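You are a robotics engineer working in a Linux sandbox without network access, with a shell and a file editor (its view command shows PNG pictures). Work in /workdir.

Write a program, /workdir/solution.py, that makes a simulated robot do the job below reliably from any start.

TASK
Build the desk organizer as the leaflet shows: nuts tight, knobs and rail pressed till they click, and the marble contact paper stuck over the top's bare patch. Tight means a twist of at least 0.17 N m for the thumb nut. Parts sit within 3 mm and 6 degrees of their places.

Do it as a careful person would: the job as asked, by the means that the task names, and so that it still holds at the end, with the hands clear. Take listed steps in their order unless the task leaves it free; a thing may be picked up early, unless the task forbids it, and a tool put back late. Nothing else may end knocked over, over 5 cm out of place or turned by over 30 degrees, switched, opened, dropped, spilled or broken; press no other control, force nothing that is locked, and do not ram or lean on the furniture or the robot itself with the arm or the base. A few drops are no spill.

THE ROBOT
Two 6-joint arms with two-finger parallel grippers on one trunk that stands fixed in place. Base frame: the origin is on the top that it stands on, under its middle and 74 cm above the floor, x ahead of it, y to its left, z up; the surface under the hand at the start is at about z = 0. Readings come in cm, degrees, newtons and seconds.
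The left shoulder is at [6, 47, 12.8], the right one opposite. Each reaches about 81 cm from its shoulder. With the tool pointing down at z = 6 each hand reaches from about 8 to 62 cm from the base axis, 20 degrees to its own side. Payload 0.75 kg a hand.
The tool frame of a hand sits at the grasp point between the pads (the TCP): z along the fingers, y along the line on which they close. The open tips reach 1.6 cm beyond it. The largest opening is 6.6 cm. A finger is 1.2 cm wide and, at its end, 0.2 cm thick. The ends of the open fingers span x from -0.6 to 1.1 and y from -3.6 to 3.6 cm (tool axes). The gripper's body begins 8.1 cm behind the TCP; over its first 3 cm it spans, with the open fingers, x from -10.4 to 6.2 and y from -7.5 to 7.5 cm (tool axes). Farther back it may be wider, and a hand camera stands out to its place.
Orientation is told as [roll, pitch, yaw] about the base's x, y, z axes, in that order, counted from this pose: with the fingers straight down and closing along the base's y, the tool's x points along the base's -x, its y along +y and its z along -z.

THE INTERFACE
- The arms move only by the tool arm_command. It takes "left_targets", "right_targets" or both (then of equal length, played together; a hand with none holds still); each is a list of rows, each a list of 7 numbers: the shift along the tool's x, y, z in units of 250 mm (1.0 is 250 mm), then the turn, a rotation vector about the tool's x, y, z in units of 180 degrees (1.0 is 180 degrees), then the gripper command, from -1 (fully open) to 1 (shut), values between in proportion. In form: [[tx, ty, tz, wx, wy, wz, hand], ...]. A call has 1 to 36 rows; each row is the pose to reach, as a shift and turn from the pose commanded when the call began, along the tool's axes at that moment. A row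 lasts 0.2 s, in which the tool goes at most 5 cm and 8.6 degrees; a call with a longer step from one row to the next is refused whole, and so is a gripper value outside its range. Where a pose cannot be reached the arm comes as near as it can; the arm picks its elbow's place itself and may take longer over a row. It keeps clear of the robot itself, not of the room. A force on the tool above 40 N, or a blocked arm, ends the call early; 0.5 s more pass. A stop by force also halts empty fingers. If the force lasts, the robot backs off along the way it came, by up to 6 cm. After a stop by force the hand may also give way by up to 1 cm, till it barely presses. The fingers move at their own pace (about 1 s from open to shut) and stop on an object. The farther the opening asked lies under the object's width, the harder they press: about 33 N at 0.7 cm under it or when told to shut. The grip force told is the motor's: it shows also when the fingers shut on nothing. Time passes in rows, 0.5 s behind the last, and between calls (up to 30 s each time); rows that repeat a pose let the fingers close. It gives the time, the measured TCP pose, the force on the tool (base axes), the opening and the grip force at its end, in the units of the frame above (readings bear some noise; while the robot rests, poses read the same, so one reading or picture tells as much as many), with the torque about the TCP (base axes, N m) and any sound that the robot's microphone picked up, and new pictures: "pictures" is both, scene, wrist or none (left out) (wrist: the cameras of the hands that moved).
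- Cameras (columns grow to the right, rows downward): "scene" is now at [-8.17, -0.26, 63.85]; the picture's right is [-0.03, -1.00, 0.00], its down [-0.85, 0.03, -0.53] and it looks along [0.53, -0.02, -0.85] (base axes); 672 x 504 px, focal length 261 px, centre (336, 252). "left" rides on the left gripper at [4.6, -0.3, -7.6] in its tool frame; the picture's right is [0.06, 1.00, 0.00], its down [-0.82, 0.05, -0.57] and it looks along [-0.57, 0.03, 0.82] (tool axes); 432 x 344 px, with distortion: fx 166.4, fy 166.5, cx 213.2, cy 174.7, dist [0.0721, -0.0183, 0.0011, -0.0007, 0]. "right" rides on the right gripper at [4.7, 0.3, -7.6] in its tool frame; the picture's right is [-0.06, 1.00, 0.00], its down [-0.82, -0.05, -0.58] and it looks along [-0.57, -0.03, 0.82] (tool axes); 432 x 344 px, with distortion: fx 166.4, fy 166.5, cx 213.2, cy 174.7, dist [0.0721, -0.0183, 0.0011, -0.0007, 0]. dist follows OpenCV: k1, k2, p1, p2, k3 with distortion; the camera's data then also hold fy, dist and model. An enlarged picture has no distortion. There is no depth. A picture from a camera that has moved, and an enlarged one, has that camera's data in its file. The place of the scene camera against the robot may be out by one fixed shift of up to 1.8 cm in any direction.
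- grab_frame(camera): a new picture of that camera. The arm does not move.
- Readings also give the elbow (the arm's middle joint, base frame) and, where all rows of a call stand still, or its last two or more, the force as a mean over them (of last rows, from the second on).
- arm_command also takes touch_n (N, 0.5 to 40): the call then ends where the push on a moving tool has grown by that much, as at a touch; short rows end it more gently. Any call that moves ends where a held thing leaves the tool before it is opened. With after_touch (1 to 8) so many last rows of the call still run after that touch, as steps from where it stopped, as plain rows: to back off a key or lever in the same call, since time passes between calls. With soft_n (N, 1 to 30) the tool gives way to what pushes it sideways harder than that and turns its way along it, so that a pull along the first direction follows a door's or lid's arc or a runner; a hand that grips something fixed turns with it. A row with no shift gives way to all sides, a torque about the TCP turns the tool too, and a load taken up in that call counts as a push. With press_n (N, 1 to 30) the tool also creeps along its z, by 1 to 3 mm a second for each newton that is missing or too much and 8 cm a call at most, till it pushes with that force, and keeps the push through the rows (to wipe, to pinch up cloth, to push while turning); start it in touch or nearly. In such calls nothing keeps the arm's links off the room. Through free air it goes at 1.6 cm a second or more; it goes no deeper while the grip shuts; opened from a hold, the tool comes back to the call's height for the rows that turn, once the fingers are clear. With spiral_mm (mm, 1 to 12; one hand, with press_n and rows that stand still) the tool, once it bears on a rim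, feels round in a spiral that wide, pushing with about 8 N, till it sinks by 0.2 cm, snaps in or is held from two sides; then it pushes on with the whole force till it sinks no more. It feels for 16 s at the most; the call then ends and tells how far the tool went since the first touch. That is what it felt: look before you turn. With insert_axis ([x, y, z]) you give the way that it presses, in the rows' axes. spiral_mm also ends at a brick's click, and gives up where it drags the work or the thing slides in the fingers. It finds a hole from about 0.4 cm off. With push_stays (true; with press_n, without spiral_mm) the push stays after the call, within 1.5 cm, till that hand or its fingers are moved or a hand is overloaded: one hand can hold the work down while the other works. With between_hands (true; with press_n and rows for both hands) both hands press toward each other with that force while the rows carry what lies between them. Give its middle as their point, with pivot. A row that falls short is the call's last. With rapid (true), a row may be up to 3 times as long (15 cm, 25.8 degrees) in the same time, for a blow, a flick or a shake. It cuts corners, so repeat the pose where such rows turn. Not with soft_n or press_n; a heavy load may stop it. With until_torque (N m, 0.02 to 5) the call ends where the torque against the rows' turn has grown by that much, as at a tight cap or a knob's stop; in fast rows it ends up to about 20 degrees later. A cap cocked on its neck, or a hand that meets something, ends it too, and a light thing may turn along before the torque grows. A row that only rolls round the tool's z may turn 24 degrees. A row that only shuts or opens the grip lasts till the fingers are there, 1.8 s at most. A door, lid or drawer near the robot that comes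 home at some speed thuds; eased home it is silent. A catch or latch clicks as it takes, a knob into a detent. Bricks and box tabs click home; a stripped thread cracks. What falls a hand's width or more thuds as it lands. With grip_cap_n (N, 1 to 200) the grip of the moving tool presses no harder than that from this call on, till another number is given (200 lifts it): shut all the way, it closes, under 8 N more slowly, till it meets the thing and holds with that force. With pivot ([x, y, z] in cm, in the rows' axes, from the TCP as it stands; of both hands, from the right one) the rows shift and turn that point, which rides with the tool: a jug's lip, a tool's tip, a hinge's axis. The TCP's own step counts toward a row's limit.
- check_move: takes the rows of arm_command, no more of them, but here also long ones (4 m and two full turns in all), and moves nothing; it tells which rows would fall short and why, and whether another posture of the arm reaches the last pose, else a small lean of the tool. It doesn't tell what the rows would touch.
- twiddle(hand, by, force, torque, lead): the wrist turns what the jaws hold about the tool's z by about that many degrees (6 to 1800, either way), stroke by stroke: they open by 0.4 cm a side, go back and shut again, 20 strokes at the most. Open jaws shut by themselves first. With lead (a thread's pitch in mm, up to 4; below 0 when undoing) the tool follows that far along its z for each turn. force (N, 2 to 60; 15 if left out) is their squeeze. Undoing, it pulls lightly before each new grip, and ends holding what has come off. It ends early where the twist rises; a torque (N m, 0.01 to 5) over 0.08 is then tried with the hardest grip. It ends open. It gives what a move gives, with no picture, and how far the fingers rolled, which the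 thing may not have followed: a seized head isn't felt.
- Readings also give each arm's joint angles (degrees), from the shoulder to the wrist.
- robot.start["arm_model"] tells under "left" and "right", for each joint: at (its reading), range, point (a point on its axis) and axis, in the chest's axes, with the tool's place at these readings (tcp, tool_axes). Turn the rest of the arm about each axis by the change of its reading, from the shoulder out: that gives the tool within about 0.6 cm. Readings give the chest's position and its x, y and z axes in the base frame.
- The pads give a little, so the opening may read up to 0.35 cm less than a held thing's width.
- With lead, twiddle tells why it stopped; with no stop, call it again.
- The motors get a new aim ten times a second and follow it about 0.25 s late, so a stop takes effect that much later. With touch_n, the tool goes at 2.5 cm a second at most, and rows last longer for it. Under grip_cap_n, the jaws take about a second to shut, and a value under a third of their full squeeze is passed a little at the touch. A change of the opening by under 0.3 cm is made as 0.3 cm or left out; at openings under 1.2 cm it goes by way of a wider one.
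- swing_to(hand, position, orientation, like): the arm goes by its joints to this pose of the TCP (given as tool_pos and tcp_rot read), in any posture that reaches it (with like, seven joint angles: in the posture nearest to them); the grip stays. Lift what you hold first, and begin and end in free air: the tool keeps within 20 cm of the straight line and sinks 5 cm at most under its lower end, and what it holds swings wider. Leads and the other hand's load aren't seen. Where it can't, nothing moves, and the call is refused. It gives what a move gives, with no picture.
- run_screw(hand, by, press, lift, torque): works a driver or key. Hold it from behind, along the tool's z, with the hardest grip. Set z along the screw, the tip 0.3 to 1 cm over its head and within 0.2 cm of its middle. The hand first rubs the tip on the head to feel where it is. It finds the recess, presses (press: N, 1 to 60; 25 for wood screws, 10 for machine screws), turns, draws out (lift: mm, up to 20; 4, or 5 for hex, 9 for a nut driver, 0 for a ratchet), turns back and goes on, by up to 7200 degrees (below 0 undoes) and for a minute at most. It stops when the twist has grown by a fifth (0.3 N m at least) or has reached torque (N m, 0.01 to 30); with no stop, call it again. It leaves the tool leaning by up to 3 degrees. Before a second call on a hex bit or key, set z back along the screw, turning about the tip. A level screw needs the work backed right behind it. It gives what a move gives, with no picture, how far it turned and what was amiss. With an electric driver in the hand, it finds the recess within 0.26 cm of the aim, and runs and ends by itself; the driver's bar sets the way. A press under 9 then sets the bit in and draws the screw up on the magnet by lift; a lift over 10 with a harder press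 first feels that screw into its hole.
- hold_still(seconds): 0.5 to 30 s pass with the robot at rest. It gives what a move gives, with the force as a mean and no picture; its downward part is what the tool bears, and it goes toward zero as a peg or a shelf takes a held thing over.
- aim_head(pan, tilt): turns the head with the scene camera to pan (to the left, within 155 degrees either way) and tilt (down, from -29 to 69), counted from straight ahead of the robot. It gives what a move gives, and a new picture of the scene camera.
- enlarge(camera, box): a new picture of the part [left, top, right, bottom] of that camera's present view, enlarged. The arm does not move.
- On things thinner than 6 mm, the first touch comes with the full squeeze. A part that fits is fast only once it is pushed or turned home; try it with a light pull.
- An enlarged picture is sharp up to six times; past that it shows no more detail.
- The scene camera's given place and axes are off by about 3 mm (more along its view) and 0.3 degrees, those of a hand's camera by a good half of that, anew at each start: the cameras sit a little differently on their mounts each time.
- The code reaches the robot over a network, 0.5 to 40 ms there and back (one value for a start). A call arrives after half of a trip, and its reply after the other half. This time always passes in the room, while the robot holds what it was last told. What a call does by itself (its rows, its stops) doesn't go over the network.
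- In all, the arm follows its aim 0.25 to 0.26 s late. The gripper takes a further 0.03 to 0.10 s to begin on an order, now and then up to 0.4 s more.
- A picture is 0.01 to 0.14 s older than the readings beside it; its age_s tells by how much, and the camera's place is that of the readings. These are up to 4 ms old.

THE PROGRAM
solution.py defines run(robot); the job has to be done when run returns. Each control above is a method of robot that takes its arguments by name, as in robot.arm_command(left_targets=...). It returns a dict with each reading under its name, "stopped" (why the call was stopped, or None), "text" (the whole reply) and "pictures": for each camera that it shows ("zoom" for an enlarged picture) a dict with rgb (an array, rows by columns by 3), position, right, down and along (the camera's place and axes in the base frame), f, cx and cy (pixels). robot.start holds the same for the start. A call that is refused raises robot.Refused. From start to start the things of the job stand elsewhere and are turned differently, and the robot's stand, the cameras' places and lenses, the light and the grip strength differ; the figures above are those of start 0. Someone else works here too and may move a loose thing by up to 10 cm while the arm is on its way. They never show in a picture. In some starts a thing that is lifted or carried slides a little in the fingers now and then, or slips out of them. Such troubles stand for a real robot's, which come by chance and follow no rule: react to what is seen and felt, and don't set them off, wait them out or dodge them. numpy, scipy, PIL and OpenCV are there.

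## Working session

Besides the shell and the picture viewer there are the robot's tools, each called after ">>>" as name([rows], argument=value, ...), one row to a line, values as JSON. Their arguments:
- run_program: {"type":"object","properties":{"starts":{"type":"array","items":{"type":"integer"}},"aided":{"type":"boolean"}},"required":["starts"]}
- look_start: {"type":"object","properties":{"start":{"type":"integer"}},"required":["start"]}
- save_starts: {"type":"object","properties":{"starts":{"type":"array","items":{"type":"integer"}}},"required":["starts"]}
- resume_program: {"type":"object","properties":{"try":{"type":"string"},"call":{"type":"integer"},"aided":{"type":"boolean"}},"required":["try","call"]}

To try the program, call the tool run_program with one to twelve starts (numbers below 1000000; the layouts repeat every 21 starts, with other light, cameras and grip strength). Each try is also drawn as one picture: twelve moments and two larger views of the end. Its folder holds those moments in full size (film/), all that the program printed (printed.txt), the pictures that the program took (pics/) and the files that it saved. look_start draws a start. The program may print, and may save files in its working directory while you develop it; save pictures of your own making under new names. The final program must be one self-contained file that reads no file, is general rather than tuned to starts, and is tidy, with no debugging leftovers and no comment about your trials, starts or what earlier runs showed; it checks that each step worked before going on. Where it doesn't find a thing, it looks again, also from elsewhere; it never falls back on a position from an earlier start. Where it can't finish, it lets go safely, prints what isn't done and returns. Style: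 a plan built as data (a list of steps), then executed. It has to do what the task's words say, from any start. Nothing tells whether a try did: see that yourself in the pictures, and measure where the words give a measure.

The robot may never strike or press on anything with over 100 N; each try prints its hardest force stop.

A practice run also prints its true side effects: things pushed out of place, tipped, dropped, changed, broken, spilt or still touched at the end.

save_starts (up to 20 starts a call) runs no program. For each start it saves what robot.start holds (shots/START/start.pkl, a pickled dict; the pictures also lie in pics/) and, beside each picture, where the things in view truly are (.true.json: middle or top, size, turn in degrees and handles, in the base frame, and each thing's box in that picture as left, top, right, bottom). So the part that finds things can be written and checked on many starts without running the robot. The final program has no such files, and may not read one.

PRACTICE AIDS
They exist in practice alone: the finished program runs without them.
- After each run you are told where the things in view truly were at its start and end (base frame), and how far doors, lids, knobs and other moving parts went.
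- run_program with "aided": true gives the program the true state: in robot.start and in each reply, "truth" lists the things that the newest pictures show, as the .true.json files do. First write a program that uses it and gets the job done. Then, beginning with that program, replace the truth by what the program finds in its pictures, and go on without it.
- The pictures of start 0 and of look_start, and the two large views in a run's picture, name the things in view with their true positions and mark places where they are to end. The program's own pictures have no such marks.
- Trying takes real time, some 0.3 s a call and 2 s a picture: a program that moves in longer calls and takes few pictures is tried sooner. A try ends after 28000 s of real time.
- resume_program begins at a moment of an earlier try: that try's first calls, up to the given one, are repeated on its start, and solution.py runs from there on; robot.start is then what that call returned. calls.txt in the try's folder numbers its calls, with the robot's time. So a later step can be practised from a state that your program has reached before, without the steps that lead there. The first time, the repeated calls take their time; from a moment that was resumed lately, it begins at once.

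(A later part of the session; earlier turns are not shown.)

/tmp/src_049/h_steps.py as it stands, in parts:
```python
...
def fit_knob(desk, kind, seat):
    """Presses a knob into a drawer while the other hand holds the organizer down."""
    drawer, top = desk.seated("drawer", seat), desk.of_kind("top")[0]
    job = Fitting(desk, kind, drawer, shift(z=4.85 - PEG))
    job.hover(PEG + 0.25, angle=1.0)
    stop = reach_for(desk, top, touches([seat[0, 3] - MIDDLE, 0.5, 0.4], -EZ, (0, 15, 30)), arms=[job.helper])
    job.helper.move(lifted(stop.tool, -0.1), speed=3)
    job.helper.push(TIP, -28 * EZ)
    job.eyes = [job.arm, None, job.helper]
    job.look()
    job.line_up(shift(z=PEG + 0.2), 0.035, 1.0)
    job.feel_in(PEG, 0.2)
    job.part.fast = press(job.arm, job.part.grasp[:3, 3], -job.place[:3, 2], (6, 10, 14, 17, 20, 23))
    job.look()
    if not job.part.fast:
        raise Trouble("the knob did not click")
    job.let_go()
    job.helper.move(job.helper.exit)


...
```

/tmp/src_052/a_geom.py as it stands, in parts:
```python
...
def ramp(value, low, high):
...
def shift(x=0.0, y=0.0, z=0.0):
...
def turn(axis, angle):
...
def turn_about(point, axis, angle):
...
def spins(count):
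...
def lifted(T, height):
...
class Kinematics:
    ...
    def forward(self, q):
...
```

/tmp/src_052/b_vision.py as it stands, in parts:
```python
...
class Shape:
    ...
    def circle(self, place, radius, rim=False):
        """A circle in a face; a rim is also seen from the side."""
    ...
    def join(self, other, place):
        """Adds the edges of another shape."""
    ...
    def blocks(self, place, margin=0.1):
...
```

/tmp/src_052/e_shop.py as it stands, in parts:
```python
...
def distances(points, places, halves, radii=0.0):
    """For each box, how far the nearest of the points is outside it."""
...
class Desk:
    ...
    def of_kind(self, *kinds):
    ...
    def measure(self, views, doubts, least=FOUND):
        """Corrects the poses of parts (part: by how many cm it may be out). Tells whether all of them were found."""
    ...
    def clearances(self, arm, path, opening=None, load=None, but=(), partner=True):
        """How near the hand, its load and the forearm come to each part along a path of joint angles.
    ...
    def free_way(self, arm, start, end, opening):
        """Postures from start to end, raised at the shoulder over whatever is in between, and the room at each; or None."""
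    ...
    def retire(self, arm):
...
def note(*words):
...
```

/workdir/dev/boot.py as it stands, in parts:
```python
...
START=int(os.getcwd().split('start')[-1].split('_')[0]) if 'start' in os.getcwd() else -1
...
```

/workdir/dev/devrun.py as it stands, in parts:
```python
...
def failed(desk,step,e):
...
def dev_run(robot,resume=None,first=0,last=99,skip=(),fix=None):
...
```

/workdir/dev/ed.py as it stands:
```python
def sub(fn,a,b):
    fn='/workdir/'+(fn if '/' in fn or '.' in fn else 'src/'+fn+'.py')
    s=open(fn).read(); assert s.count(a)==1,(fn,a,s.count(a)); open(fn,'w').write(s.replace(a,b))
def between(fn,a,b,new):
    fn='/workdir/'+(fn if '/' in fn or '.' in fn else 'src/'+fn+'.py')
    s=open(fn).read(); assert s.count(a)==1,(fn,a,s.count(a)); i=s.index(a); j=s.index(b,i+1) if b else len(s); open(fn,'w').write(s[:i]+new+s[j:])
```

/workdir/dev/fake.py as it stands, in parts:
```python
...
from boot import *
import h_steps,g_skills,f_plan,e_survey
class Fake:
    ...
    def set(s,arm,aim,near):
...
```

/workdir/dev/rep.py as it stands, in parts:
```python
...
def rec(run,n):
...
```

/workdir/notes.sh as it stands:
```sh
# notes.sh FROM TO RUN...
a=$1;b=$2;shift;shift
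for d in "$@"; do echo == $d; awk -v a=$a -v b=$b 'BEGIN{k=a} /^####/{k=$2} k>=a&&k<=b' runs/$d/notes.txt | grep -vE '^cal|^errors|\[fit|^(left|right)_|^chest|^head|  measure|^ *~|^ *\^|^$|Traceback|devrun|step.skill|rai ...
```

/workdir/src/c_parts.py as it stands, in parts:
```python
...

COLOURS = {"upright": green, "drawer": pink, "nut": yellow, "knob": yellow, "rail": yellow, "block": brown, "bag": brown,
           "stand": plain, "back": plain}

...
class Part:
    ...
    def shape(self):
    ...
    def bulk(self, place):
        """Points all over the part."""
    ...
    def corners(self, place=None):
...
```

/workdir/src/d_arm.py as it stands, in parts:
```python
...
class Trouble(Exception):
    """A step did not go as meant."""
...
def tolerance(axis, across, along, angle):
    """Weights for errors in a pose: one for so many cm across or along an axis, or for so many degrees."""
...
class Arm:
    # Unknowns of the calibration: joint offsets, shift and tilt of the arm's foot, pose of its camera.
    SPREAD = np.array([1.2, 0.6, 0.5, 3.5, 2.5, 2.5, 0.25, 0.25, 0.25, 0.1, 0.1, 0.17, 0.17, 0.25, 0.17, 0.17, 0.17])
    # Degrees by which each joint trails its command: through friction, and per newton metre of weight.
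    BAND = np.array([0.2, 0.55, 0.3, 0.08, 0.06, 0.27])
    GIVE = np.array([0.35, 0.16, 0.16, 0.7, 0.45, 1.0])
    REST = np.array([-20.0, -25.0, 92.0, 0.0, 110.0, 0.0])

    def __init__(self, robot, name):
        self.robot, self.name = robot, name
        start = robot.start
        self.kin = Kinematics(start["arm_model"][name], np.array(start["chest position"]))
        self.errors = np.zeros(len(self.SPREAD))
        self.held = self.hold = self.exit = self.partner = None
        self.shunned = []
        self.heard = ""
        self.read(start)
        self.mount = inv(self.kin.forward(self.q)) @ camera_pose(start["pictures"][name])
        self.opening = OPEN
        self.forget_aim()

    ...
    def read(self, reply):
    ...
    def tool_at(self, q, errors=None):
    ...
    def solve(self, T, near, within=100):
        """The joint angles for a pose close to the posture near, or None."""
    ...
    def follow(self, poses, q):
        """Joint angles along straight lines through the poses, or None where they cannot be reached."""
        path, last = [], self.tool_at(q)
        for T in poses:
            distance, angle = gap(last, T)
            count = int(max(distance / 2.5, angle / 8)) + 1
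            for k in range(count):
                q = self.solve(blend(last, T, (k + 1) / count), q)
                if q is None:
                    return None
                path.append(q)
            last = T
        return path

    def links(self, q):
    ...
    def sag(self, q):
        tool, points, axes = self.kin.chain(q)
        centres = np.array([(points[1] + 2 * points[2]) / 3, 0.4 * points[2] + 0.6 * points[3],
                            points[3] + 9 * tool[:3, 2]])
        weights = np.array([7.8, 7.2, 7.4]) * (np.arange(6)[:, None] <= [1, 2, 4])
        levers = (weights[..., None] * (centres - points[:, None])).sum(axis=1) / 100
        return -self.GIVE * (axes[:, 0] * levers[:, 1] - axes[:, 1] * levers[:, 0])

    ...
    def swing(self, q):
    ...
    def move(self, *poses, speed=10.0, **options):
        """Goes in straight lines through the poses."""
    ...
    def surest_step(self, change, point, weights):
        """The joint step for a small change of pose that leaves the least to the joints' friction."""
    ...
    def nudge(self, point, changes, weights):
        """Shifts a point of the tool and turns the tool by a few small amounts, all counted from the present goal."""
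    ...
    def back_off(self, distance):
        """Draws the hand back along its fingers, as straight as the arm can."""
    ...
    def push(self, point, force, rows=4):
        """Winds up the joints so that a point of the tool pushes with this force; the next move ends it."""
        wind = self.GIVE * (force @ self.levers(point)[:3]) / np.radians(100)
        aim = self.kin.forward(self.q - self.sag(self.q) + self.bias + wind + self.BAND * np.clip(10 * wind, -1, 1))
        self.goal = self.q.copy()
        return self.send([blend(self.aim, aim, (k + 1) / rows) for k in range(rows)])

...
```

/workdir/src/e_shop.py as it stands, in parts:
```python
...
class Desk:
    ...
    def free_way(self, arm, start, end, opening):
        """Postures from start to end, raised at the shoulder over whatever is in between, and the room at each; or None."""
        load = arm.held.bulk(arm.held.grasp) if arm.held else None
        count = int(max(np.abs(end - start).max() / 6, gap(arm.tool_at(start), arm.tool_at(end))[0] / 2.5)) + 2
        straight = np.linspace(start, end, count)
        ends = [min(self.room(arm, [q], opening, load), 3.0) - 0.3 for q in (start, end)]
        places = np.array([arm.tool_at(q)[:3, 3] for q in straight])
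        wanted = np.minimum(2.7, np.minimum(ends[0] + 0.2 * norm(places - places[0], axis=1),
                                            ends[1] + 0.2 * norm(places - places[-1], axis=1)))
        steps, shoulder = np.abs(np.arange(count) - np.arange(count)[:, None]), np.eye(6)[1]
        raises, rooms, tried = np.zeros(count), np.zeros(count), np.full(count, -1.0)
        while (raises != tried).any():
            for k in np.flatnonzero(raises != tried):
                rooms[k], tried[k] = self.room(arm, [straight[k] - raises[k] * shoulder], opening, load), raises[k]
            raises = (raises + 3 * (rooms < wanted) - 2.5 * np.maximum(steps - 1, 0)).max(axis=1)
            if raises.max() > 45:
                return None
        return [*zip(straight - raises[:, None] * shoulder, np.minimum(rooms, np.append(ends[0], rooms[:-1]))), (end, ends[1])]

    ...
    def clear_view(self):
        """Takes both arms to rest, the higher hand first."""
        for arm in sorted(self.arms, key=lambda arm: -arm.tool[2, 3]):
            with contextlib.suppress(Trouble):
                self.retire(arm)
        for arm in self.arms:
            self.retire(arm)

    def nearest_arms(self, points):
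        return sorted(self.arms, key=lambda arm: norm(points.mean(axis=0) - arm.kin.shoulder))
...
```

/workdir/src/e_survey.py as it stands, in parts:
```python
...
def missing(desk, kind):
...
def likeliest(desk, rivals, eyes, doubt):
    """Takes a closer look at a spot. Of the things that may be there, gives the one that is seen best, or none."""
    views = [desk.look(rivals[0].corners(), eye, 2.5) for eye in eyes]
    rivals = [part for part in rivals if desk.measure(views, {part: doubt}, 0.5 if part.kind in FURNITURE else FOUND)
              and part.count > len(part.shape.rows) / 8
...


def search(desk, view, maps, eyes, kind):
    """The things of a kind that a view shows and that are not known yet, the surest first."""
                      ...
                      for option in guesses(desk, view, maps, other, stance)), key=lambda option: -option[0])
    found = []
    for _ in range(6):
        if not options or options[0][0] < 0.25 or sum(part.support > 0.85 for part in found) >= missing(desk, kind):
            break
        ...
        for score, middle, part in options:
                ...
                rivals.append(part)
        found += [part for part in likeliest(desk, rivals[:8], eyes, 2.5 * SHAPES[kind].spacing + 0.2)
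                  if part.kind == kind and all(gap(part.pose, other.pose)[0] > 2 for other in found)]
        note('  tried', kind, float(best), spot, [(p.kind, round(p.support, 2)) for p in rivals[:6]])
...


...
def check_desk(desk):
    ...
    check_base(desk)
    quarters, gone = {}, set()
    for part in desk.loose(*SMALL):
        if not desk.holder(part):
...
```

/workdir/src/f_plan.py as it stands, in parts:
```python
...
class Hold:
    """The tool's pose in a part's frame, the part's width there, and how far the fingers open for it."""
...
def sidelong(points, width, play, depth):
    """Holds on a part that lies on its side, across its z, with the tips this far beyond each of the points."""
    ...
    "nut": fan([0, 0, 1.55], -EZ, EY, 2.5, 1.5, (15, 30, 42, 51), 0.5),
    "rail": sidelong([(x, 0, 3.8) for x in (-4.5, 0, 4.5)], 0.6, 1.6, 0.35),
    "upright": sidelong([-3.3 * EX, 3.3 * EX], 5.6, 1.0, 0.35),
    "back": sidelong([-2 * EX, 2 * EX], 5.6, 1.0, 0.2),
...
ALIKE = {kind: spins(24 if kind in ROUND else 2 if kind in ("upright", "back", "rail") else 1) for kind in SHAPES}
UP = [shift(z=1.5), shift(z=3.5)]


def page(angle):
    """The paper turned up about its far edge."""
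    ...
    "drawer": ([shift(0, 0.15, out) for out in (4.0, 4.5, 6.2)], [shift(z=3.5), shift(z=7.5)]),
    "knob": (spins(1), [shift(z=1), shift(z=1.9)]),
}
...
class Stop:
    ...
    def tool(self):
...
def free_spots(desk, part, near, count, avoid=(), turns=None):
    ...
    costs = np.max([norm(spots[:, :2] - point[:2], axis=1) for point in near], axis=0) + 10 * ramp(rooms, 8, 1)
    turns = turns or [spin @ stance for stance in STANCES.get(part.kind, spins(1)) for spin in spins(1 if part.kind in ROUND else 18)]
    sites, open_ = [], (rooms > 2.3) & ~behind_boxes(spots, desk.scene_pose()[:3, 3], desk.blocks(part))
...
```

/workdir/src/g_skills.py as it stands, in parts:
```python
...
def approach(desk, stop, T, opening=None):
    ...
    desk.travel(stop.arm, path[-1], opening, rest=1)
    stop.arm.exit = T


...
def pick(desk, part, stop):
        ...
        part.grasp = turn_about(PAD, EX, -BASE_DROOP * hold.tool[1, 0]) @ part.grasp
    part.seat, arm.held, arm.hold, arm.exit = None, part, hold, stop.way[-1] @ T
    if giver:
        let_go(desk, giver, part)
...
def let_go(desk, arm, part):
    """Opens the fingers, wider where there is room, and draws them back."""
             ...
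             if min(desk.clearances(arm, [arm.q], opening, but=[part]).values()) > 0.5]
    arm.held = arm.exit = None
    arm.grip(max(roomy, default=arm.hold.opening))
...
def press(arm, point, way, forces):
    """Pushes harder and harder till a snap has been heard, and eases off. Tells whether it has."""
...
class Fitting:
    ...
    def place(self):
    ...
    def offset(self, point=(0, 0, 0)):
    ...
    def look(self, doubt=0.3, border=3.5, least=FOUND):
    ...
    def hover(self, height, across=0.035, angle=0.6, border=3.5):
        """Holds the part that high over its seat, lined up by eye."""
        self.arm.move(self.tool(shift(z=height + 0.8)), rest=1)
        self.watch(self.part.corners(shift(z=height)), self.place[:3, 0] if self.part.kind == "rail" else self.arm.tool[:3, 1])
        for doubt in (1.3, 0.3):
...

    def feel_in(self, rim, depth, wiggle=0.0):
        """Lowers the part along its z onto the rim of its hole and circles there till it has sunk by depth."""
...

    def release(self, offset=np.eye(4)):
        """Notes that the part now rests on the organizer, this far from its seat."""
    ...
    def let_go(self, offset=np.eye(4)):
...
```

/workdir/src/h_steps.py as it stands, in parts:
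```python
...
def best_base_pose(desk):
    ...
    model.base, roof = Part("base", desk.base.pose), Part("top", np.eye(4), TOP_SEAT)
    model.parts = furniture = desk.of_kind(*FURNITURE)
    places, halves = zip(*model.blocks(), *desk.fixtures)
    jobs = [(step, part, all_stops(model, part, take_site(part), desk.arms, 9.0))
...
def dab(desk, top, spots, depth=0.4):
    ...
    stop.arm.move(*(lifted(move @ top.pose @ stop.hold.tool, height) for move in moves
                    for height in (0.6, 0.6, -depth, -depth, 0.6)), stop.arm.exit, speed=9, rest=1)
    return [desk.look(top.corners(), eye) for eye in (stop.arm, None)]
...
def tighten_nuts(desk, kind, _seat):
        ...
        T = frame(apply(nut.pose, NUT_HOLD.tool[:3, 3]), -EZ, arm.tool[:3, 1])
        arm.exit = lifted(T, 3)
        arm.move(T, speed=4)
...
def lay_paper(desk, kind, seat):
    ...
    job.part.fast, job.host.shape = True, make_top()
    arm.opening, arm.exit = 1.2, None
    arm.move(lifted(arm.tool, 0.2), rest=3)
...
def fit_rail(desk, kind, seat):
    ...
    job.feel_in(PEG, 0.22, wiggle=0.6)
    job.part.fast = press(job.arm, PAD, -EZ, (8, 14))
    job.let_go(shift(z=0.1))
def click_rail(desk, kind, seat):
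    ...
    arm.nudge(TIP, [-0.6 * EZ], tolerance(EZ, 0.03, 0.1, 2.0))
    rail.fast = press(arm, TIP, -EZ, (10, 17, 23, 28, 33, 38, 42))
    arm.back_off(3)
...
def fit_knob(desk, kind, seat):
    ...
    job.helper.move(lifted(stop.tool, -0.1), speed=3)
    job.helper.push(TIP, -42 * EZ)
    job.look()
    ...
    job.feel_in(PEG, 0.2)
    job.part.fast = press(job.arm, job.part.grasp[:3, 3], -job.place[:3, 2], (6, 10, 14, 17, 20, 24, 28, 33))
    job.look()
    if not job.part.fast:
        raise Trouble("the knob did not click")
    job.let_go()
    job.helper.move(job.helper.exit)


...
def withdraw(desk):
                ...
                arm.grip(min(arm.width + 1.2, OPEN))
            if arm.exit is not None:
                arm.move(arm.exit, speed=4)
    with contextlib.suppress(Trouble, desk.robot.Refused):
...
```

```bash
cd /workdir; awk '/^#### 14/{f=1} f' runs/052_start5/notes.txt | grep -n "fit\|measure base\|park\|leg\|FAILED" | sed -n '14,40p' | cut -c1-110; grep -n "did not click" runs/052_start5/printed.txt; sed -n '972,992p' runs/052_start5/log.txt | cut -c1-60
```

```text
33:  measure base 0.98 [60, 4, 77, 19, 0, 90] [ 0.03  0.01 -0.   -0.    0.    0.05]
50:  [fit 342 call 964]
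51:  measure base 0.97 [53, 5, 77, 21, 0, 88] [ 0.04 -0.04  0.   -0.    0.    0.04]
56:FAILED Traceback (most recent call last):
62:  File "/workdir/src/h_steps.py", line 339, in fit_knob
68:  [fit 346 call 972]
69:  measure base 0.24 [174, 250] [ 0.78  0.25 -0.    0.    0.   -0.36]
71:  [fit 347 call 982]
72:  measure base 0.46 [156, 169] [ 1.07 -0.06  0.   -0.   -0.   -4.24]
74:  [fit 348 call 983]
75:  measure base 0.55 [149, 190] [ 0.31 -0.19 -0.    0.    0.   -0.7 ]
77:  [fit 349 call 984]
78:  measure base 0.63 [154, 187] [ 1.32 -0.81  0.   -0.   -0.   -0.82]
80:  [fit 350 call 985]
82:  [fit 351 call 985]
84:  [fit 352 call 986]
86:park knob [ 25.35 -53.34] [ 21.5 -34.5]
87:  [fit 353 call 989]
89:leg knob True left 2.45 0.71 [106.88  14.13 122.58 -38.91  65.8  133.75] [44.01 44.15 73.28 63.94 53.66 64.
90:  [fit 355 call 1001]
93:  [fit 357 call 1011]
94:  measure base 0.86 [32, 39, 59, 31, 3, 0] [-0.39  0.14  0.03  0.   -0.01 -0.21]
98:  [fit 360 call 1011]
99:  measure base 0.9 [32, 39, 51, 33, 6, 0] [ 0.23 -0.16  0.01  0.   -0.    0.05]
103:  [fit 363 call 1011]
104:  measure base 0.92 [31, 39, 54, 32, 6, 0] [-0.11  0.1   0.02  0.   -0.   -0.04]
108:FAILED Traceback (most recent call last):
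1:press the left knob in FAILED the knob did not click call 964
972 t1346.3 enlarge {'camera': 'scene', 'box': [249, 223, 44
973 t1346.3 enlarge {'camera': 'scene', 'box': [0, 0, 224, 1
974 t1346.3 enlarge {'camera': 'scene', 'box': [224, 0, 448,
975 t1346.3 enlarge {'camera': 'scene', 'box': [448, 0, 672,
976 t1346.3 enlarge {'camera': 'scene', 'box': [0, 168, 224,
977 t1346.3 enlarge {'camera': 'scene', 'box': [224, 168, 44
978 t1346.3 enlarge {'camera': 'scene', 'box': [448, 168, 67
979 t1346.3 enlarge {'camera': 'scene', 'box': [0, 336, 224,
980 t1346.3 enlarge {'camera': 'scene', 'box': [224, 336, 44
981 t1346.3 enlarge {'camera': 'scene', 'box': [448, 336, 67
982 t1346.3 enlarge {'camera': 'scene', 'box': [249, 224, 47
983 t1346.3 enlarge {'camera': 'scene', 'box': [251, 221, 47
984 t1346.3 enlarge {'camera': 'scene', 'box': [259, 214, 47
985 t1346.3 enlarge {'camera': 'scene', 'box': [473, 230, 59
986 t1346.3 enlarge {'camera': 'scene', 'box': [208, 337, 30
987 t1357.4 arm_command {'right_targets': 24}  right joints 
988 t1357.4 enlarge {'camera': 'right', 'box': [150, 93, 271
989 t1357.4 enlarge {'camera': 'scene', 'box': [465, 259, 56
990 t1358.9 arm_command {'right_targets': 4}  right joints a
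991 t1359.8 arm_command {'right_targets': 2}  right joints a
992 t1360.9 arm_command {'right_targets': 3}  right joints a
```

```bash
cd /workdir; sed -n '965,971p' runs/052_start5/log.txt | sed 's/joints allow a turn about the tool.s z of//' | cut -c1-200; cat > /tmp/t5.py <<'E'
import sys;sys.path.insert(0,'/workdir/dev')
from wy import *
from rep import rec
np.set_printoptions(precision=1,suppress=True,linewidth=200)
d,v,_=rec('052_start5',342)
arm=d.right;k=arm.held
q0=arm.follow([arm.exit],arm.q)[-1]
d.left.q=Arm.REST
B=inv(d.base.pose)
drawn=[np.where([1, 0, 0, 0, 0, 1], end, Arm.REST) for end in (q0, Arm.REST)]
for end in (Arm.REST,drawn[0]):
  way=d.free_way(arm,q0,end,1.7);print('way',way is not None)
  for q,r in ([(q0,0)]+way)[:12] if way else []:
    P=arm.tool_at(q)
    cl=d.clearances(arm,[q],1.7,k.bulk(k.grasp))
    print(q,round(r,1),'knob',(B@P@k.grasp)[:3,3],{getattr(k,'kind',k):float(round(x,1)) for k,x in cl.items() if x<3})
E
cd /tmp; python3 t5.py | cut -c1-220
```

```text
965 t1329.9 enlarge {'camera': 'scene', 'box': [214, 200, 479, 399]}  
966 t1329.9 grab_frame {'camera': 'scene'}  taken
967 t1332.2 arm_command {'left_targets': 5}  left : [160.0, -180.0]
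968 t1333.1 arm_command {'right_targets': 2}  right : [300.0, -40.0]
969 t1334.2 arm_command {'right_targets': 3}  right : [300.0, -40.0]
970 t1338.4 arm_command {'left_targets': 17}  left : [170.0, -170.0]
971 t1346.3 arm_command {'right_targets': 36}  right : [170.0, -170.0]
way True
[  81.4   13.4  138.9    3.3  -31.7 -128.1] 0 knob [-7.3 -6.2  4. ] {None: 1.2, 'base': 2.0, 'top': 2.1, 'drawer': 1.0}
[  81.4    4.4  138.9    3.3  -31.7 -128.1] 0.7 knob [-7.8 -5.5 11.4] {'top': 2.9}
[  77.2    2.8  136.9    3.2  -25.8 -122.8] 2.9 knob [-5.2 -3.5 11.7] {'top': 2.9}
[  72.9    1.2  135.     3.1  -19.9 -117.4] 2.9 knob [-2.4 -1.7 12.2] {}
[  68.7   -0.4  133.     2.9  -14.  -112.1] 3.5 knob [ 0.6 -0.3 12.7] {}
[  64.5   -2.   131.1    2.8   -8.1 -106.8] 3.7 knob [ 3.8  0.8 13.3] {}
[  60.3   -3.6  129.1    2.6   -2.2 -101.4] 3.7 knob [ 7.   1.6 14. ] {}
[ 56.   -5.2 127.2   2.5   3.7 -96.1] 3.8 knob [10.3  2.  14.7] {}
[ 51.8  -6.8 125.2   2.4   9.6 -90.8] 4.8 knob [13.6  2.  15.5] {}
[ 47.6  -8.4 123.2   2.2  15.5 -85.4] 5.0 knob [16.9  1.6 16.4] {}
[ 43.4 -10.  121.3   2.1  21.4 -80.1] 5.0 knob [20.   0.8 17.3] {}
[ 39.1 -11.6 119.3   1.9  27.3 -74.7] 5.0 knob [23.1 -0.3 18.3] {}
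way True
[  81.4   13.4  138.9    3.3  -31.7 -128.1] 0 knob [-7.3 -6.2  4. ] {None: 1.2, 'base': 2.0, 'top': 2.1, 'drawer': 1.0}
[  81.4    7.4  138.9    3.3  -31.7 -128.1] 0.7 knob [-7.7 -5.7  8.9] {'drawer': 2.3, 'top': 1.1}
[  81.4    5.8  136.9    3.2  -25.8 -128.1] 1.1 knob [-8.1 -5.5  9.4] {'drawer': 2.7, 'top': 1.4}
[  81.4    4.2  135.     3.1  -19.9 -128.1] 1.4 knob [-8.5 -5.5 10. ] {'top': 2.0}
[  81.4    2.6  133.     2.9  -14.  -128.1] 2.0 knob [-8.8 -5.5 10.6] {'top': 2.6}
[  81.4    1.   131.1    2.8   -8.1 -128.1] 2.6 knob [-9.  -5.7 11.4] {}
[  81.4   -0.6  129.1    2.6   -2.2 -128.1] 3.4 knob [-9.1 -5.9 12.2] {}
[  81.4   -2.2  127.2    2.5    3.7 -128.1] 4.3 knob [-9.1 -6.2 13.1] {}
[  81.4   -3.8  125.2    2.4    9.6 -128.1] 5.0 knob [-9.  -6.6 14.1] {}
[  81.4   -5.4  123.2    2.2   15.5 -128.1] 5.0 knob [-8.8 -7.2 15.1] {}
[  81.4   -7.   121.3    2.1   21.4 -128.1] 5.0 knob [-8.6 -7.8 16.1] {}
[  81.4   -8.6  119.3    1.9   27.3 -128.1] 5.0 knob [-8.2 -8.5 17.2] {}
```

```bash
cd /workdir/dev; grep -n "\.exit" ../src/*.py | cut -c1-190; cat > /tmp/e.py <<'E'
from ed import *
sub('d_arm','GIVE = np.array([0.35, 0.16, 0.16, 0.7, 0.45, 1.0])','GIVE = np.array([0.7, 0.23, 0.23, 1.0, 0.64, 1.4])')
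sub('d_arm','[7.8, 7.2, 7.4]','[5.43, 5.0, 5.15]')
sub('d_arm','''        aim = self.kin.forward(self.q - self.sag(self.q) + self.bias + wind + self.BAND * np.clip(10 * wind, -1, 1))
''','''        onward = self.surest_step(np.append(force, np.zeros(3)) / 3, point, tolerance(EZ, 0.03, 0.03, 0.5))
        aim = self.kin.forward(self.q - self.sag(self.q) + self.bias + wind + self.BAND * np.clip(onward, -1, 1))
''')
sub('d_arm','''        self.held = self.hold = self.exit = self.partner = None
        self.shunned = []''','''        self.held = self.hold = self.partner = None
        # Poses that lead out of the work in hand, and postures in which it has failed.
        self.exit, self.shunned = [], []''')
sub('e_shop','        arm.exit = None\n','        arm.exit = []\n')
sub('e_shop','''                return None
        return [*zip(straight''','''                return None
        for q, height, room in zip((start, end), raises[[0, -1]], ends):
            if self.room(arm, q - np.arange(0, height + 1, 1.5)[:, None] * shoulder, opening, load) < min(room, 0.4):
                return None
        return [*zip(straight''')
sub('e_shop','''            with contextlib.suppress(Trouble):
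                self.retire(arm)
''','''            try:
                self.retire(arm)
            except Trouble:
                arm.back_off(2.5)
''')
sub('g_skills','stop.arm.exit = T\n','stop.arm.exit = [T]\n')
sub('g_skills','hold, stop.way[-1] @ T\n','hold, [stop.way[-1] @ T]\n')
sub('g_skills','arm.held = arm.exit = None','arm.held, arm.exit = None, []')
sub('g_skills','''        self.arm.move(self.tool(shift(z=height + 0.8)), rest=1)
''','''        self.arm.exit.insert(0, self.tool(shift(z=height + 0.8)))
        self.arm.move(self.arm.exit[0], rest=1)
''')
between('g_skills','    def feel_in(self','    def release(','''    def circle(self, radius, wiggle=0.0):
        """Leads the part once round the axis of its seat, bearing on lightly and turning it to and fro by wiggle degrees."""
        axes, home = self.place[:3, :3], -self.offset() * [1, 1, 0] - 0.1 * EZ
        ring = [np.append(axes @ (home + radius * np.array([np.cos(a), np.sin(a), 0])), wiggle * np.sin(2 * a) * axes[:, 2])
                for a in np.radians(np.arange(0, 361, 45))]
        self.arm.nudge(self.part.grasp[:3, 3], ring + [axes @ home], tolerance(axes[:, 2], 0.03, 0.1, 0.3 if wiggle else 2.0))

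    def feel_in(self, rim, depth, wiggle=0.0):
        """Lowers the part along its z onto the rim of its hole and circles there till it has sunk by depth."""
        axis = self.place[:3, 2]
        self.arm.nudge(self.part.grasp[:3, 3], [axis * (rim - 0.5 - self.offset()[2])], tolerance(axis, 0.03, 0.1, 0.3 if wiggle else 2.0))
        for radius in (0.2, 0.3, 0.4, 0.5):
            note('  feel', self.offset())
            if self.offset()[2] > rim - depth:
                self.circle(radius, wiggle)
        if self.offset()[2] > rim - depth:
            raise Trouble(f"the {self.part.kind} did not find its way in")

''')
sub('h_steps','stop.arm.exit, speed=9','*stop.arm.exit, speed=9')
sub('h_steps','arm.exit = lifted(T, 3)','arm.exit = [lifted(T, 3)]')
sub('h_steps','arm.opening, arm.exit = 1.2, None','arm.opening, arm.exit = 1.2, []')
sub('h_steps','''            if arm.exit is not None:
                arm.move(arm.exit, speed=4)''','''            if arm.exit:
                arm.move(*arm.exit, speed=4)''')
sub('h_steps','job.helper.move(job.helper.exit)','job.helper.move(*job.helper.exit)')
sub('h_steps','-EZ, (8, 14))','-EZ, (6, 10))')
sub('h_steps','(10, 17, 23, 28, 33, 38, 42)','(7, 12, 16, 20, 23, 26, 29)')
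sub('h_steps','-42 * EZ','-28 * EZ')
sub('h_steps','''    job.part.fast = press(job.arm, job.part.grasp[:3, 3], -job.place[:3, 2], (6, 10, 14, 17, 20, 24, 28, 33))
    job.look()
    if not job.part.fast:
        raise Trouble("the knob did not click")
    job.let_go()
    job.helper.move(*job.helper.exit)
''','''    for forces in ((3, 6, 8, 10, 12), (6, 10, 13, 15), (8, 13, 17, 20)):
        if press(job.arm, job.part.grasp[:3, 3], -job.place[:3, 2], forces):
            job.part.fast = True
            job.let_go()
            return job.helper.move(*job.helper.exit)
        job.look()
        job.circle(0.25)
    raise Trouble("the knob did not click")
''')
sub('e_survey','''    quarters, gone = {}, set()
''','''    quarters, gone = {}, {kind for kind in desk.lost if missing(desk, kind)}
''')
E
python3 - < /tmp/e.py; python3 fake.py -w 5 | cut -c1-400
```

```text
../src/d_arm.py:76:        self.held = self.hold = self.exit = self.partner = None
../src/e_shop.py:358:        arm.exit = None
../src/g_skills.py:14:    stop.arm.exit = T
../src/g_skills.py:54:    part.seat, arm.held, arm.hold, arm.exit = None, part, hold, stop.way[-1] @ T
../src/g_skills.py:64:    arm.held = arm.exit = None
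../src/h_steps.py:139:                    for height in (0.6, 0.6, -depth, -depth, 0.6)), stop.arm.exit, speed=9, rest=1)
../src/h_steps.py:227:        arm.exit = lifted(T, 3)
../src/h_steps.py:269:    arm.opening, arm.exit = 1.2, None
../src/h_steps.py:362:    job.helper.move(job.helper.exit)
../src/h_steps.py:471:            if arm.exit is not None:
../src/h_steps.py:472:                arm.move(arm.exit, speed=4)
saved /tmp/f5 call 0 t 596.499999999997
base [30. -5.] []
rail [ 48.684 -13.412   0.618]
   r {'.': 82, 'lea': 26, 'Non+lea': 6}
rail [34.6 -1.6  6.7]
   l {'1': 14, '0': 34, '2': 2, 'nut+top': 2, '6': 2}
   r {'1': 10, '0': 40, '2': 2, 'nut+top': 2}
5 <31,-11,-95:66> <30,-5,-90:27> <27,-5,-90:28> <33,-5,-90:37> <30,-8,-90:35> <27,-8,-90:36> <33,-8,-90:34> <24,-5,-90:30> <28,-11,-90:35> <24,-8,-90:30> <30,-13,-90:36> <25,-11,-90:39> <21,-4,-90:30> [22s] topL4 nut*R4 
   !!press the rail in: no rail is in sight and within reach fit_rail:281>__init__:179>fetch:133
 sim 596 cpu 39
```

```bash
cd /workdir/dev; cat > /tmp/e.py <<'E'
from ed import *
sub('f_plan','''    "rail": sidelong([(x, 0, 3.8) for x in (-4.5, 0, 4.5)], 0.6, 1.6, 0.35),
''','''    "rail": [Hold(turn_about(3.8 * EZ, EX, roll) @ h.tool, h.width, h.opening, abs(roll) / 10) for roll in (0, -15, 15)
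             for h in sidelong([(x, 0, 3.8) for x in (-4.5, 0, 4.5)], 0.6, 1.0 if roll else 1.6, 0.25 if roll else 0.35)],
''')
sub('f_plan','[shift(z=1), shift(z=1.9)]','[shift(z=1), shift(z=1.9), shift(0, 3.5, 2.6)]')
E
python3 - < /tmp/e.py; cat fall.sh; time sh fall.sh 2>&1 | sed 's/<[^>]*> //g' | cut -c1-260
```

```text
python3 fake.py $(seq 0 9) > /tmp/o1 2>&1 & python3 fake.py $(seq 10 19) > /tmp/o2 2>&1; wait; cat /tmp/o1 /tmp/o2 | grep -v '^ *$' | cut -c1-260 | head -c 6000
0 nut*R9 PARK:drawer nut*R5 papeR6 PARK:drawer drawR8 PARK:knob drawR4 
   !!slide the left drawer in: the right arm finds no free way fit_drawer:309>__init__:179>fetch:139>fpick:29>pick:39>approach:13>travel:377
 [9s] draw*R5 knobL4 sim 858 cpu 39
1 baseR4 PARK:knob nut*R4 nut*R5 draw*R5 [7s] draw*R5 knobL4 sim 942 cpu 38
2 [14s] railL5 draw*R5 [11s] draw*R9 drawR6 PARK:short cup (R6) [7s] knobR6 shorL4 sim 921 cpu 52
3 topL4 nut*R4 papeR6 PARK:drawer 
   !!stick the paper over the patch: the right arm finds no free way lay_paper:244>__init__:179>fetch:137>park:106>set_down:71>approach:13>travel:377
 draw*R5 sim 827 cpu 32
4 [9s] upriL4 draw*R8 drawR5 PARK:short cup [14s] drawR5 
   !!slide the right drawer in: the right arm finds no free way fit_drawer:309>__init__:179>fetch:139>fpick:29>pick:39>approach:13>travel:377
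 knobL4 sim 830 cpu 42
5 [26s] topL4 nut*R4 railR7 draw*R5 [9s] draw*R9 drawL6 PARK:
6 [7s] topL4 nut*R4 draw*R4 [6s] draw*R5 knobR5 [6s] knobL5 sim 914 cpu 41
7 nut*R6 [7s] nutR5 PARK:drawer papeR9 PARK:drawer papeR5 draw*R5 [7s] draw*R5 (L4) knobR4 knobL5 sim 943 cpu 45
8 topL4 draw*R5 [7s] draw*R9 drawR5 PARK:knob [7s] sim 894 cpu 36
9 nut*R4 papeR5 PARK:drawer draw*R5 [6s] draw*R7 knobL4 sim 924 cpu 34
10 [13s] nut*R4 railL6 draw*R9 drawR5 PARK:short cup [12s] draw*R6 knobR5 [6s] knobR5 sim 951 cpu 58
11 [8s] nut*R4 railL6 draw*R6 knobL6 shorR5 sim 915 cpu 39
12 [8s] nut*R4 draw*R6 [14s] draw*R9 drawR5 PARK:short cup [7s] knob*L10 knobR4 [6s] sim 967 cpu 54
13 nut*R4 nutR5 papeR5 PARK:drawer draw*R5 [9s] draw*R7 (R8) knobL5 knobR8 sim 930 cpu 45
14 [8s] topL6 
   !!lay the top on: the rail cannot be put out of the way fit_top:145>__init__:179>fetch:137>park:107
 nut*R4 draw*R8 drawR5 PARK:knob [13s] drawR4 knobL4 knobR4 sim 860 cpu 47
15 topL5 draw*R5 (L4) [9s] draw*R5 (R4) knobR8 [8s] knob*L10 knobR4 [8s] sim 919 cpu 50
16 [24s] topL8 
   !!lay the top on: the rail cannot be put out of the way fit_top:145>__init__:179>fetch:137>park:107
 nut*R4 [6s] nut*R9 draw*R5 [10s] draw*R11 drawL7 (L7) [7s] knob*R9 knobL6 [8s] sim 948 cpu 76
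17 [11s] topL8 PARK:knob topL4 nut*R4 draw*R5 [21s] draw*R7 (L4) [12s] knobR6 sim 958 cpu 73
18 [10s] nut*R4 drawR4 draw*R5 knobL4 sim 897 cpu 43
19 nut*R4 draw*R5 [15s] draw*R7 
   !!slide the right drawer in: the right arm finds no free way fit_drawer:309>__init__:179>fetch:145>set_down:71>approach:13>travel:377
 sim 818 cpu 47
real	8m55.156s
user	15m55.742s
sys	0m2.536s
```

```bash
cd /workdir/dev; cat > /tmp/e.py <<'E'
from ed import *
sub('h_steps','furniture = desk.of_kind(*FURNITURE)\n    places, halves = zip(*model.blocks(), *desk.fixtures)','furniture = desk.of_kind(*FURNITURE, "rail")\n    places, halves = zip(*model.blocks(*desk.of_kind("rail")), *desk.fixtures)')
sub('f_plan','''for stance in STANCES.get(part.kind, spins(1))''','''for stance in PUT_DOWN.get(part.kind, spins(1))''')
sub('f_plan','''UP = [shift(z=1.5), shift(z=3.5)]
''','''UP = [shift(z=1.5), shift(z=3.5)]
# A rail that is held from above is leant over on its pegs, and lies down as the fingers leave it.
PUT_DOWN = STANCES | {"rail": [*STANCES["rail"], shift(0, 2, 0.25) @ turn(EX, 45)]}
''')
sub('e_survey','''        found += [part for part in likeliest(desk, rivals[:8], eyes, 2.5 * SHAPES[kind].spacing + 0.2)
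                  if part.kind == kind and all(gap(part.pose, other.pose)[0] > 2 for other in found)]''','''        rivals = [part for part in rivals if kind in (*FURNITURE, *PANELS) or distances(part.bulk(part.pose), *zip(*solid)).min() > -0.6]
        found += [part for part in likeliest(desk, rivals[:8], eyes, 2.5 * SHAPES[kind].spacing + 0.2)
                  if part.kind == kind and all(gap(part.pose, other.pose)[0] > 2 for other in found)]''')
sub('e_survey','''    found = []
    for _ in range(6):''','''    found, solid = [], [DESK_TOP, *(box for part in desk.of_kind("rack", "stand") for box in part.shape.blocks(part.pose, 0))]
    for _ in range(6):''')
sub('e_survey','views = [desk.look(rivals[0].corners(), eye, 2.5) for eye in eyes]','views = [desk.look(part.corners(), eye, 2.5) for part in rivals[:1] for eye in eyes]')
sub('e_shop','''opening, load) < min(room, 0.4):
                return None''','''opening, load) < min(room, 0.4):
                note('BLOCKED', q is start, height, room, {getattr(k,'kind',k):round(float(v),1) for k,v in self.clearances(arm, q - np.arange(0, height + 1, 1.5)[:, None] * shoulder, opening, load).items() if v<.5})
                return None''')
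E
python3 - < /tmp/e.py; (python3 fake.py -v 0 3 | grep "BLOCK\|!!\|sim" > /tmp/o1 & python3 fake.py -v 4 19 | grep "BLOCK\|!!\|sim" > /tmp/o2; wait); cat /tmp/o1 /tmp/o2 | sed 's/<[^>]*> //g'| cut -c1-150
```

```text
BLOCKED False 15.0 0.6 {'drawer': 0.1}
BLOCKED False 15.0 0.6 {'drawer': 0.1}
BLOCKED False 15.0 0.6 {'drawer': 0.1}
BLOCKED False 15.0 0.6 {'drawer': 0.1}
   !!slide the left drawer in: the right arm finds no free way fit_drawer:309>__init__:179>fetch:139>fpick:29>pick:39>approach:13>travel:378
 [9s] draw*R5 knobL4 sim 858 cpu 45
BLOCKED True 18.0 0.6 {'paper': 0.0}
BLOCKED True 18.0 0.6 {'paper': 0.0}
BLOCKED True 18.0 0.6 {'paper': 0.0}
BLOCKED True 18.0 0.6 {'paper': 0.0}
   !!stick the paper over the patch: the right arm finds no free way lay_paper:244>__init__:179>fetch:137>park:106>set_down:71>approach:13>travel:378
 draw*R5 sim 827 cpu 40
BLOCKED False 3.0 0.3 {'drawer': 0.3}
BLOCKED False 3.0 0.3 {'drawer': 0.3}
BLOCKED False 3.0 0.3 {'drawer': 0.3}
BLOCKED False 3.0 0.3 {'drawer': 0.3}
   !!slide the right drawer in: the right arm finds no free way fit_drawer:309>__init__:179>fetch:139>fpick:29>pick:39>approach:13>travel:378
 knobL4 sim 830 cpu 54
BLOCKED True 27.0 1.5 {'fixtures': -1.7}
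BLOCKED True 27.0 1.5 {'fixtures': -1.7}
BLOCKED True 27.0 1.5 {'fixtures': -1.7}
BLOCKED True 27.0 1.5 {'fixtures': -1.7}
   !!slide the right drawer in: the right arm finds no free way fit_drawer:309>__init__:179>fetch:145>set_down:71>approach:13>travel:378
 sim 818 cpu 49
```

```bash
cd /workdir/dev; cat > /tmp/e.py <<'E'
from ed import *
between('e_shop','opening, load) < min(room, 0.4):','''                return None
        return [*zip''','''opening, load) < min(room - 0.1, 0.4):
''')
between('e_shop','''    def travel(self, arm, q''','''                path, rooms = zip(*sum''','''    def detours(self, arm, start, end):
        """Lists of postures to pass on the way, the shortest first: above or behind either end, and drawn up."""
        first, last = ([[], *([near] for T in (lifted(arm.tool_at(q), 6), arm.tool_at(q) @ shift(z=-6))
                              if (near := arm.solve(T, q, 50)) is not None)] for q in (start, end))
        high = [np.where([1, 0, 0, 0, 0, 1], q, Arm.REST) for q in (start, end)]
        return sorted((a + b + c for b in ([], high[:1], high[1:], high) for a in first for c in last), key=len)

    def travel(self, arm, q, opening=None, rest=0):
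        """Takes the arm to a posture by its joints."""
        arm.exit = []
        if not arm.aim_known:
            with contextlib.suppress(self.robot.Refused):
                arm.swing(arm.q)
        if opening is not None:
            arm.opening = opening
        way = functools.cache(lambda start, end: self.free_way(arm, np.array(start), np.array(end), max(arm.width, arm.opening)))
        for detour in self.detours(arm, arm.goal, q):
            ways = list(itertools.starmap(way, itertools.pairwise(map(tuple, [arm.goal, *detour, q]))))
            if all(ways):
''')
E
python3 - < /tmp/e.py; (python3 fake.py 0 3 14 | cat > /tmp/o1 & python3 fake.py 4 19 16 | cat > /tmp/o2; wait); cat /tmp/o1 /tmp/o2 | sed 's/<[^>]*> <[^>]*> <[^>]*> //g'| cut -c1-250; cd ..; for r in 9 2 4; do sh notes.sh 7 9 052_start$r | grep -B7 -A3 "Trouble\|OutOfReach:" | cut -c1-140 | head -40; done
```

```text
0 <32,2,-87:14> nut*R9 PARK:drawer nut*R5 papeR6 PARK:drawer drawR8 PARK:knob drawR4 [11s] draw*R5 knobL4 sim 925 cpu 52
3 <32,-2,-88:14> [6s] topL4 nut*R4 papeR6 PARK:drawer 
   !!stick the paper over the patch: the right arm finds no free way lay_paper:244>__init__:179>fetch:137>park:106>set_down:71>approach:13>travel:384
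 draw*R5 [6s] sim 827 cpu 47
14 <33,-2,-90:20> <28,-5,-90:19> [24s] topL4 nut*R4 draw*R8 drawR5 PARK:knob (L4) [20s] drawR9 PARK:short cup drawR5 (R4) [7s] knobL5 [10s] knobR4 sim 940 cpu 86
4 <33,-7,-90:20> [18s] upriL4 draw*R8 drawR5 PARK:short cup [15s] drawR5 knobL4 sim 889 cpu 62
19 <33,1,-90:15> [10s] nut*R4 [6s] draw*R5 [17s] draw*R7 
   !!slide the right drawer in: the right arm finds no free way fit_drawer:309>__init__:179>fetch:145>set_down:71>approach:13>travel:384
 sim 818 cpu 64
16 [37s] topL8 PARK:rail topL4 nut*R4 [8s] nut*R9 draw*R5 [10s] draw*R11 drawL7 (L7) [8s] knob*R9 knobL6 [9s] sim 1019 cpu 97
 TRUE nut [-13.58 -.09 8.6] yaw 86 tilt 0 [7.6, 9.7]
 TRUE nut [29.9 -1.72 1.1] yaw -115 tilt 0 [.0, 2.1]
#### 8 start the right nut call 404 t 541.3 real 1114 cpu 120
leg nut True right .75 .0 [69.28 -5.18 139.65 -2.97 43.62 -6.97] [70.74 26.55 78.15 -2.89 73.41 -7.15] []
 tried nut .65 [10.72 -27.21 2.] [('nut', .93), ('knob', .77), ('nut', .62), ('nut', .58)]
 self.part, self.stop = fetch(desk, kind, site)
 pick(desk, part, take)
d_arm.Trouble: the nut is not where it was
 TRUE nut [-13.58 -.09 8.6] yaw 86 tilt 0 [7.6, 9.7]
 TRUE nut [33.42 -5.48 1.1] yaw -115 tilt 0 [.0, 2.1]
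leg nut True right .72 .0 [78.09 -11.8 146.67 -2.96 43.24 31.83] [70.73 26.55 78.15 -2.89 73.41 -7.15] []
--
 bite left -49.51 .13 .25 2.38 [-.05 .01 .17] 
 bite left -120.95 .13 .23 2.35 [-.04 -.06 .] 
 bite left -31.16 .13 .22 2.32 [.03 .08 -.02] 
 bite left -121.5 .13 .27 2.35 [.04 -.03 -.] 
 bite left -51.05 .13 .4 2.35 [-.15 .04 .01] 
 if not wind(arm, 25):
 regrip(arm, middle, 90 * (len(bites) % 2) - 160)
d_arm.Trouble: the fingers came off the nut
 TRUE nut [-13.52 -.03 8.4] yaw 133 tilt 0 [7.4, 9.5]
 TRUE nut [6.87 -.01 8.5] yaw 162 tilt 0 [7.4, 9.5]
reach nut left .69 [54.38 6.06 108.45 -.64 63.33 -3.61] []
 bite right -121.18 .16 .23 2.36 [-.03 -.02 -.09] 
 bite right -31.42 .16 .24 2.37 [-.01 -.02 -.1] 
 bite right -121.25 .16 .26 2.37 [.03 .05 -.08] 
 bite right -50.15 .16 .24 2.37 [.09 -.16 -.07] 
 bite right -121.6 .16 .21 2.35 [.11 -.05 -.05] 
 bite right -31.6 .16 .24 1.98 [.16 -.52 -.06] 
 regrip(arm, middle, angles[arm])
d_arm.Trouble: the fingers came off the nut
 TRUE nut [-13.6 .16 8.4] yaw -89 tilt 0 [7.4, 9.5]
 TRUE nut [6.8 -.08 8.4] yaw -146 tilt 0 [7.4, 9.5]
reach nut left .75 [56.92 8.42 105.01 -.7 63.64 -4.33] []
== 052_start4
#### 7 start the left nut call 349 t 474.3 real 1048 cpu 121
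leg nut True right .83 .0 [82.77 -16.41 151.13 2.71 45.23 4.97] [79.4 35.31 62.35 2.8 82.3 2.57] []
 gripped nut 2.36 [.04 .07 .19 .02 .37 -.41]
 self.travel(arm, q, OPEN, rest=1)
 arm.play(path, np.interp(rooms, [1.5, 4.5], [8, 24]), rest)
 raise (OutOfReach if "short" in reply["stopped"] else Trouble)(f"the {self.name} arm was stopped: {reply['stopped']}")
d_arm.OutOfReach: the left arm was stopped: it fell short
 TRUE nut [27.66 -24.76 1.1] yaw -11 tilt 0 [.0, 2.1]
 TRUE nut [-13.58 .05 10.6] yaw 148 tilt 0 [9.6, 11.7]
 seen [-.14 .11 2.16 -.12 3.66 .36]
--
 lined [.02 .02 .05 .01 -.26 .13]
 feel [.05 -.03 1.06]
 feel [-.14 -.19 1.03]
 feel [-.08 -.25 1.06]
 feel [.15 .26 1.09]
 felt [.01 -.19 1.07]
 job.feel_in(STUD_TOP - ROOF, .3)
d_arm.Trouble: the nut did not find its way in
 TRUE nut [27.66 -24.76 1.1] yaw -11 tilt 0 [.0, 2.1]
 TRUE nut [-13.58 .05 9.5] yaw -168 tilt 6 [8.3, 10.7]
 seen [-.2 -.05 1.99 -.09 -1.99 .]
```

```bash
cd /workdir/dev; cat > /tmp/e.py <<'E'
from ed import *
between('e_shop','''        wanted = np.minimum(2.7''','''        steps, shoulder =''','''        slope = min(0.2, 0.015 * count)
        wanted = np.minimum(2.7, np.minimum(ends[0] + slope * norm(places - places[0], axis=1),
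                                            ends[1] + slope * norm(places - places[-1], axis=1)))
''')
between('e_shop','''        first, last = ([[]''','''        high = [''','''        first, last = ([[], *([near] for aside in (lifted(T, 6), T @ shift(z=-6), shift(-9, 0, 3) @ T)
                              if (near := arm.solve(aside, q, 50)) is not None)] for q in (start, end) for T in [arm.tool_at(q)])
''')
sub('e_shop','the shortest first: above or behind either end, and drawn up.','the shortest first: some beside either end, some drawn up.')
E
python3 - < /tmp/e.py; (python3 fake.py 3 | cat > /tmp/o1 & python3 fake.py 19 | cat > /tmp/o2; wait); cat /tmp/o1 /tmp/o2 | sed 's/<[^>]*> <[^>]*> <[^>]*> //g'| cut -c1-250
cd /tmp; cat > /tmp/fb.py <<'E'
import sys,re,glob;sys.path.insert(0,'/workdir/dev')
from rep import *
e_shop.note=lambda *a:None
e_shop.SHOW=lambda *a:None
for run in sys.argv[1:]:
    L=open(f'/workdir/runs/{run}/notes.txt').read().splitlines()
    out=[]
    for i,l in enumerate(L):
        if 'measure back' in l:
            n=[int(re.search(r'fit (\d+)',m).group(1)) for m in L[:i] if '[fit' in m][-1]
            d,v,db=rec(run,n);p=[p for p in db if p.kind=='back'][0]
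            d.measure(v,db);out.append(f'{l.split()[2]}>{p.support:.2f}')
    print(run,' '.join(out).replace('0.','.'))
E
python3 fb.py 052_start3 052_start0 052_start1 052_start4 052_start9 052_start17 052_start5 052_start15 052_start18 052_start2 2>&1 | cut -c1-330
```

```text
3 <32,-2,-88:14> [6s] topL4 nut*R4 papeR6 PARK:drawer sim 890 cpu 44
19 <33,1,-90:15> [11s] nut*R4 draw*R5 [15s] draw*R7 sim 887 cpu 57
052_start3 .97>.97 .96>.96 .98>.97 .84>.88 .79>.80 .97>.97 .92>.88 .94>.92 .8>.79 .96>.96 .77>.75 .45>.33 .48>.01 .56>.01 .0>.00 .93>.09 .62>.09 .69>.09 .62>.34 .66>.11 .65>.40 .62>.13
052_start0 .95>.91 .93>.93 .98>.97 .98>.98 .98>.98 .98>.97
052_start1 .82>.86 .9>.88 .98>.96 .97>.95 .97>.97 .98>.98
052_start4 .98>.98 .98>.96 .97>.97 .95>.94 .97>.97 .98>.98
052_start9 .97>.97 .98>.98 .98>.95 .98>.95 .97>.97 .97>.97
052_start17 .97>.96 .99>.98 .99>.97 .97>.97 .98>.98 .98>.97 .97>.98 .98>.98 .98>.98 .98>.98 .94>.92 .98>.98
052_start5 .98>.97 .97>.96 .98>.98 .98>.98 .95>.95 .98>.97
052_start15 .96>.93 .85>.93 .97>.97 .96>.96 .95>.94 .98>.79
052_start18 .97>.98 .98>.98 .97>.95 .98>.97 .97>.97 .98>.97
052_start2 .98>.98 .98>.98 .98>.98 .98>.89 .95>.96 .98>.71
```

```bash
cd /workdir/dev; cat > /tmp/e.py <<'E'
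from ed import *
sub('c_parts','''COLOURS = {''','''def pale(log):
    return ramp(np.ptp(log, axis=-1), 0.65, 0.5)


COLOURS = {''')
sub('c_parts','"back": plain','"back": pale')
E
python3 - < /tmp/e.py; cd /tmp; python3 fb.py 052_start3 052_start15 052_start2 2>&1 | cut -c1-330
cat > /workdir/dev/slip.py <<'E'
# practice only: lets chosen parts slide out of the fingers once, to exercise the recovery
from devrun import *
def inject(todo):
    old=Arm.send;todo=dict(todo);seen={}
    def send(self,aims,**o):
        k=self.held and self.held.kind
        if k in todo and len(aims)>7 and sys._getframe(2).f_code.co_name=='travel':
            seen[k]=seen.get(k,0)+1
            nth,row=todo[k]
            if seen[k]==nth:
                w=self.width
                if row: old(self,aims[:row])
                self.opening=w+.5;old(self,aims[row:row+2]);self.opening=0.0;old(self,aims[row+1:row+2]*2)
                raise Trouble('injected slip')
        return old(self,aims,**o)
    Arm.send=send
E
cd /workdir; cat > solution.py <<'E'
import sys;sys.path.insert(0,'/workdir/dev')
from slip import *
SLIPS={27:{'upright':(1,0),'nut':(1,0)},28:{'upright':(2,1),'knob':(1,0)},33:{'back':(1,0),'tall cup':(1,0)},34:{'upright':(3,0),'rail':(1,0)},40:{'back':(1,2),'paper':(1,0)}}
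def run(robot):
    inject(SLIPS.get(START,{}))
    dev_run(robot)
E
rm -rf runs/049*/rec runs/05[01]*/rec; df -h . | tail -1
```

```text
052_start3 .97>.97 .96>.96 .98>.96 .84>.90 .79>.79 .97>.97 .92>.86 .94>.92 .8>.78 .96>.96 .77>.76 .45>.33 .48>.38 .56>.42 .0>.00 .93>.63 .62>.27 .69>.37 .62>.54 .66>.39 .65>.64 .62>.36
052_start15 .96>.96 .85>.91 .97>.96 .96>.96 .95>.93 .98>.79
052_start2 .98>.98 .98>.98 .98>.98 .98>.88 .95>.95 .98>.98
/dev/vda        252G   17G   66G  20% /
```

```bash
cd /workdir; sed -i 's/ramp(np.ptp(log, axis=-1), 0.65, 0.5)/ramp(np.ptp(log, axis=-1), 0.55, 0.4)/' src/c_parts.py; python3 -m pyflakes src/*.py 2>/dev/null | grep -v "import \*\|may be undefined" | head; ls STOP 2>/dev/null
```

```text
(no output)
```

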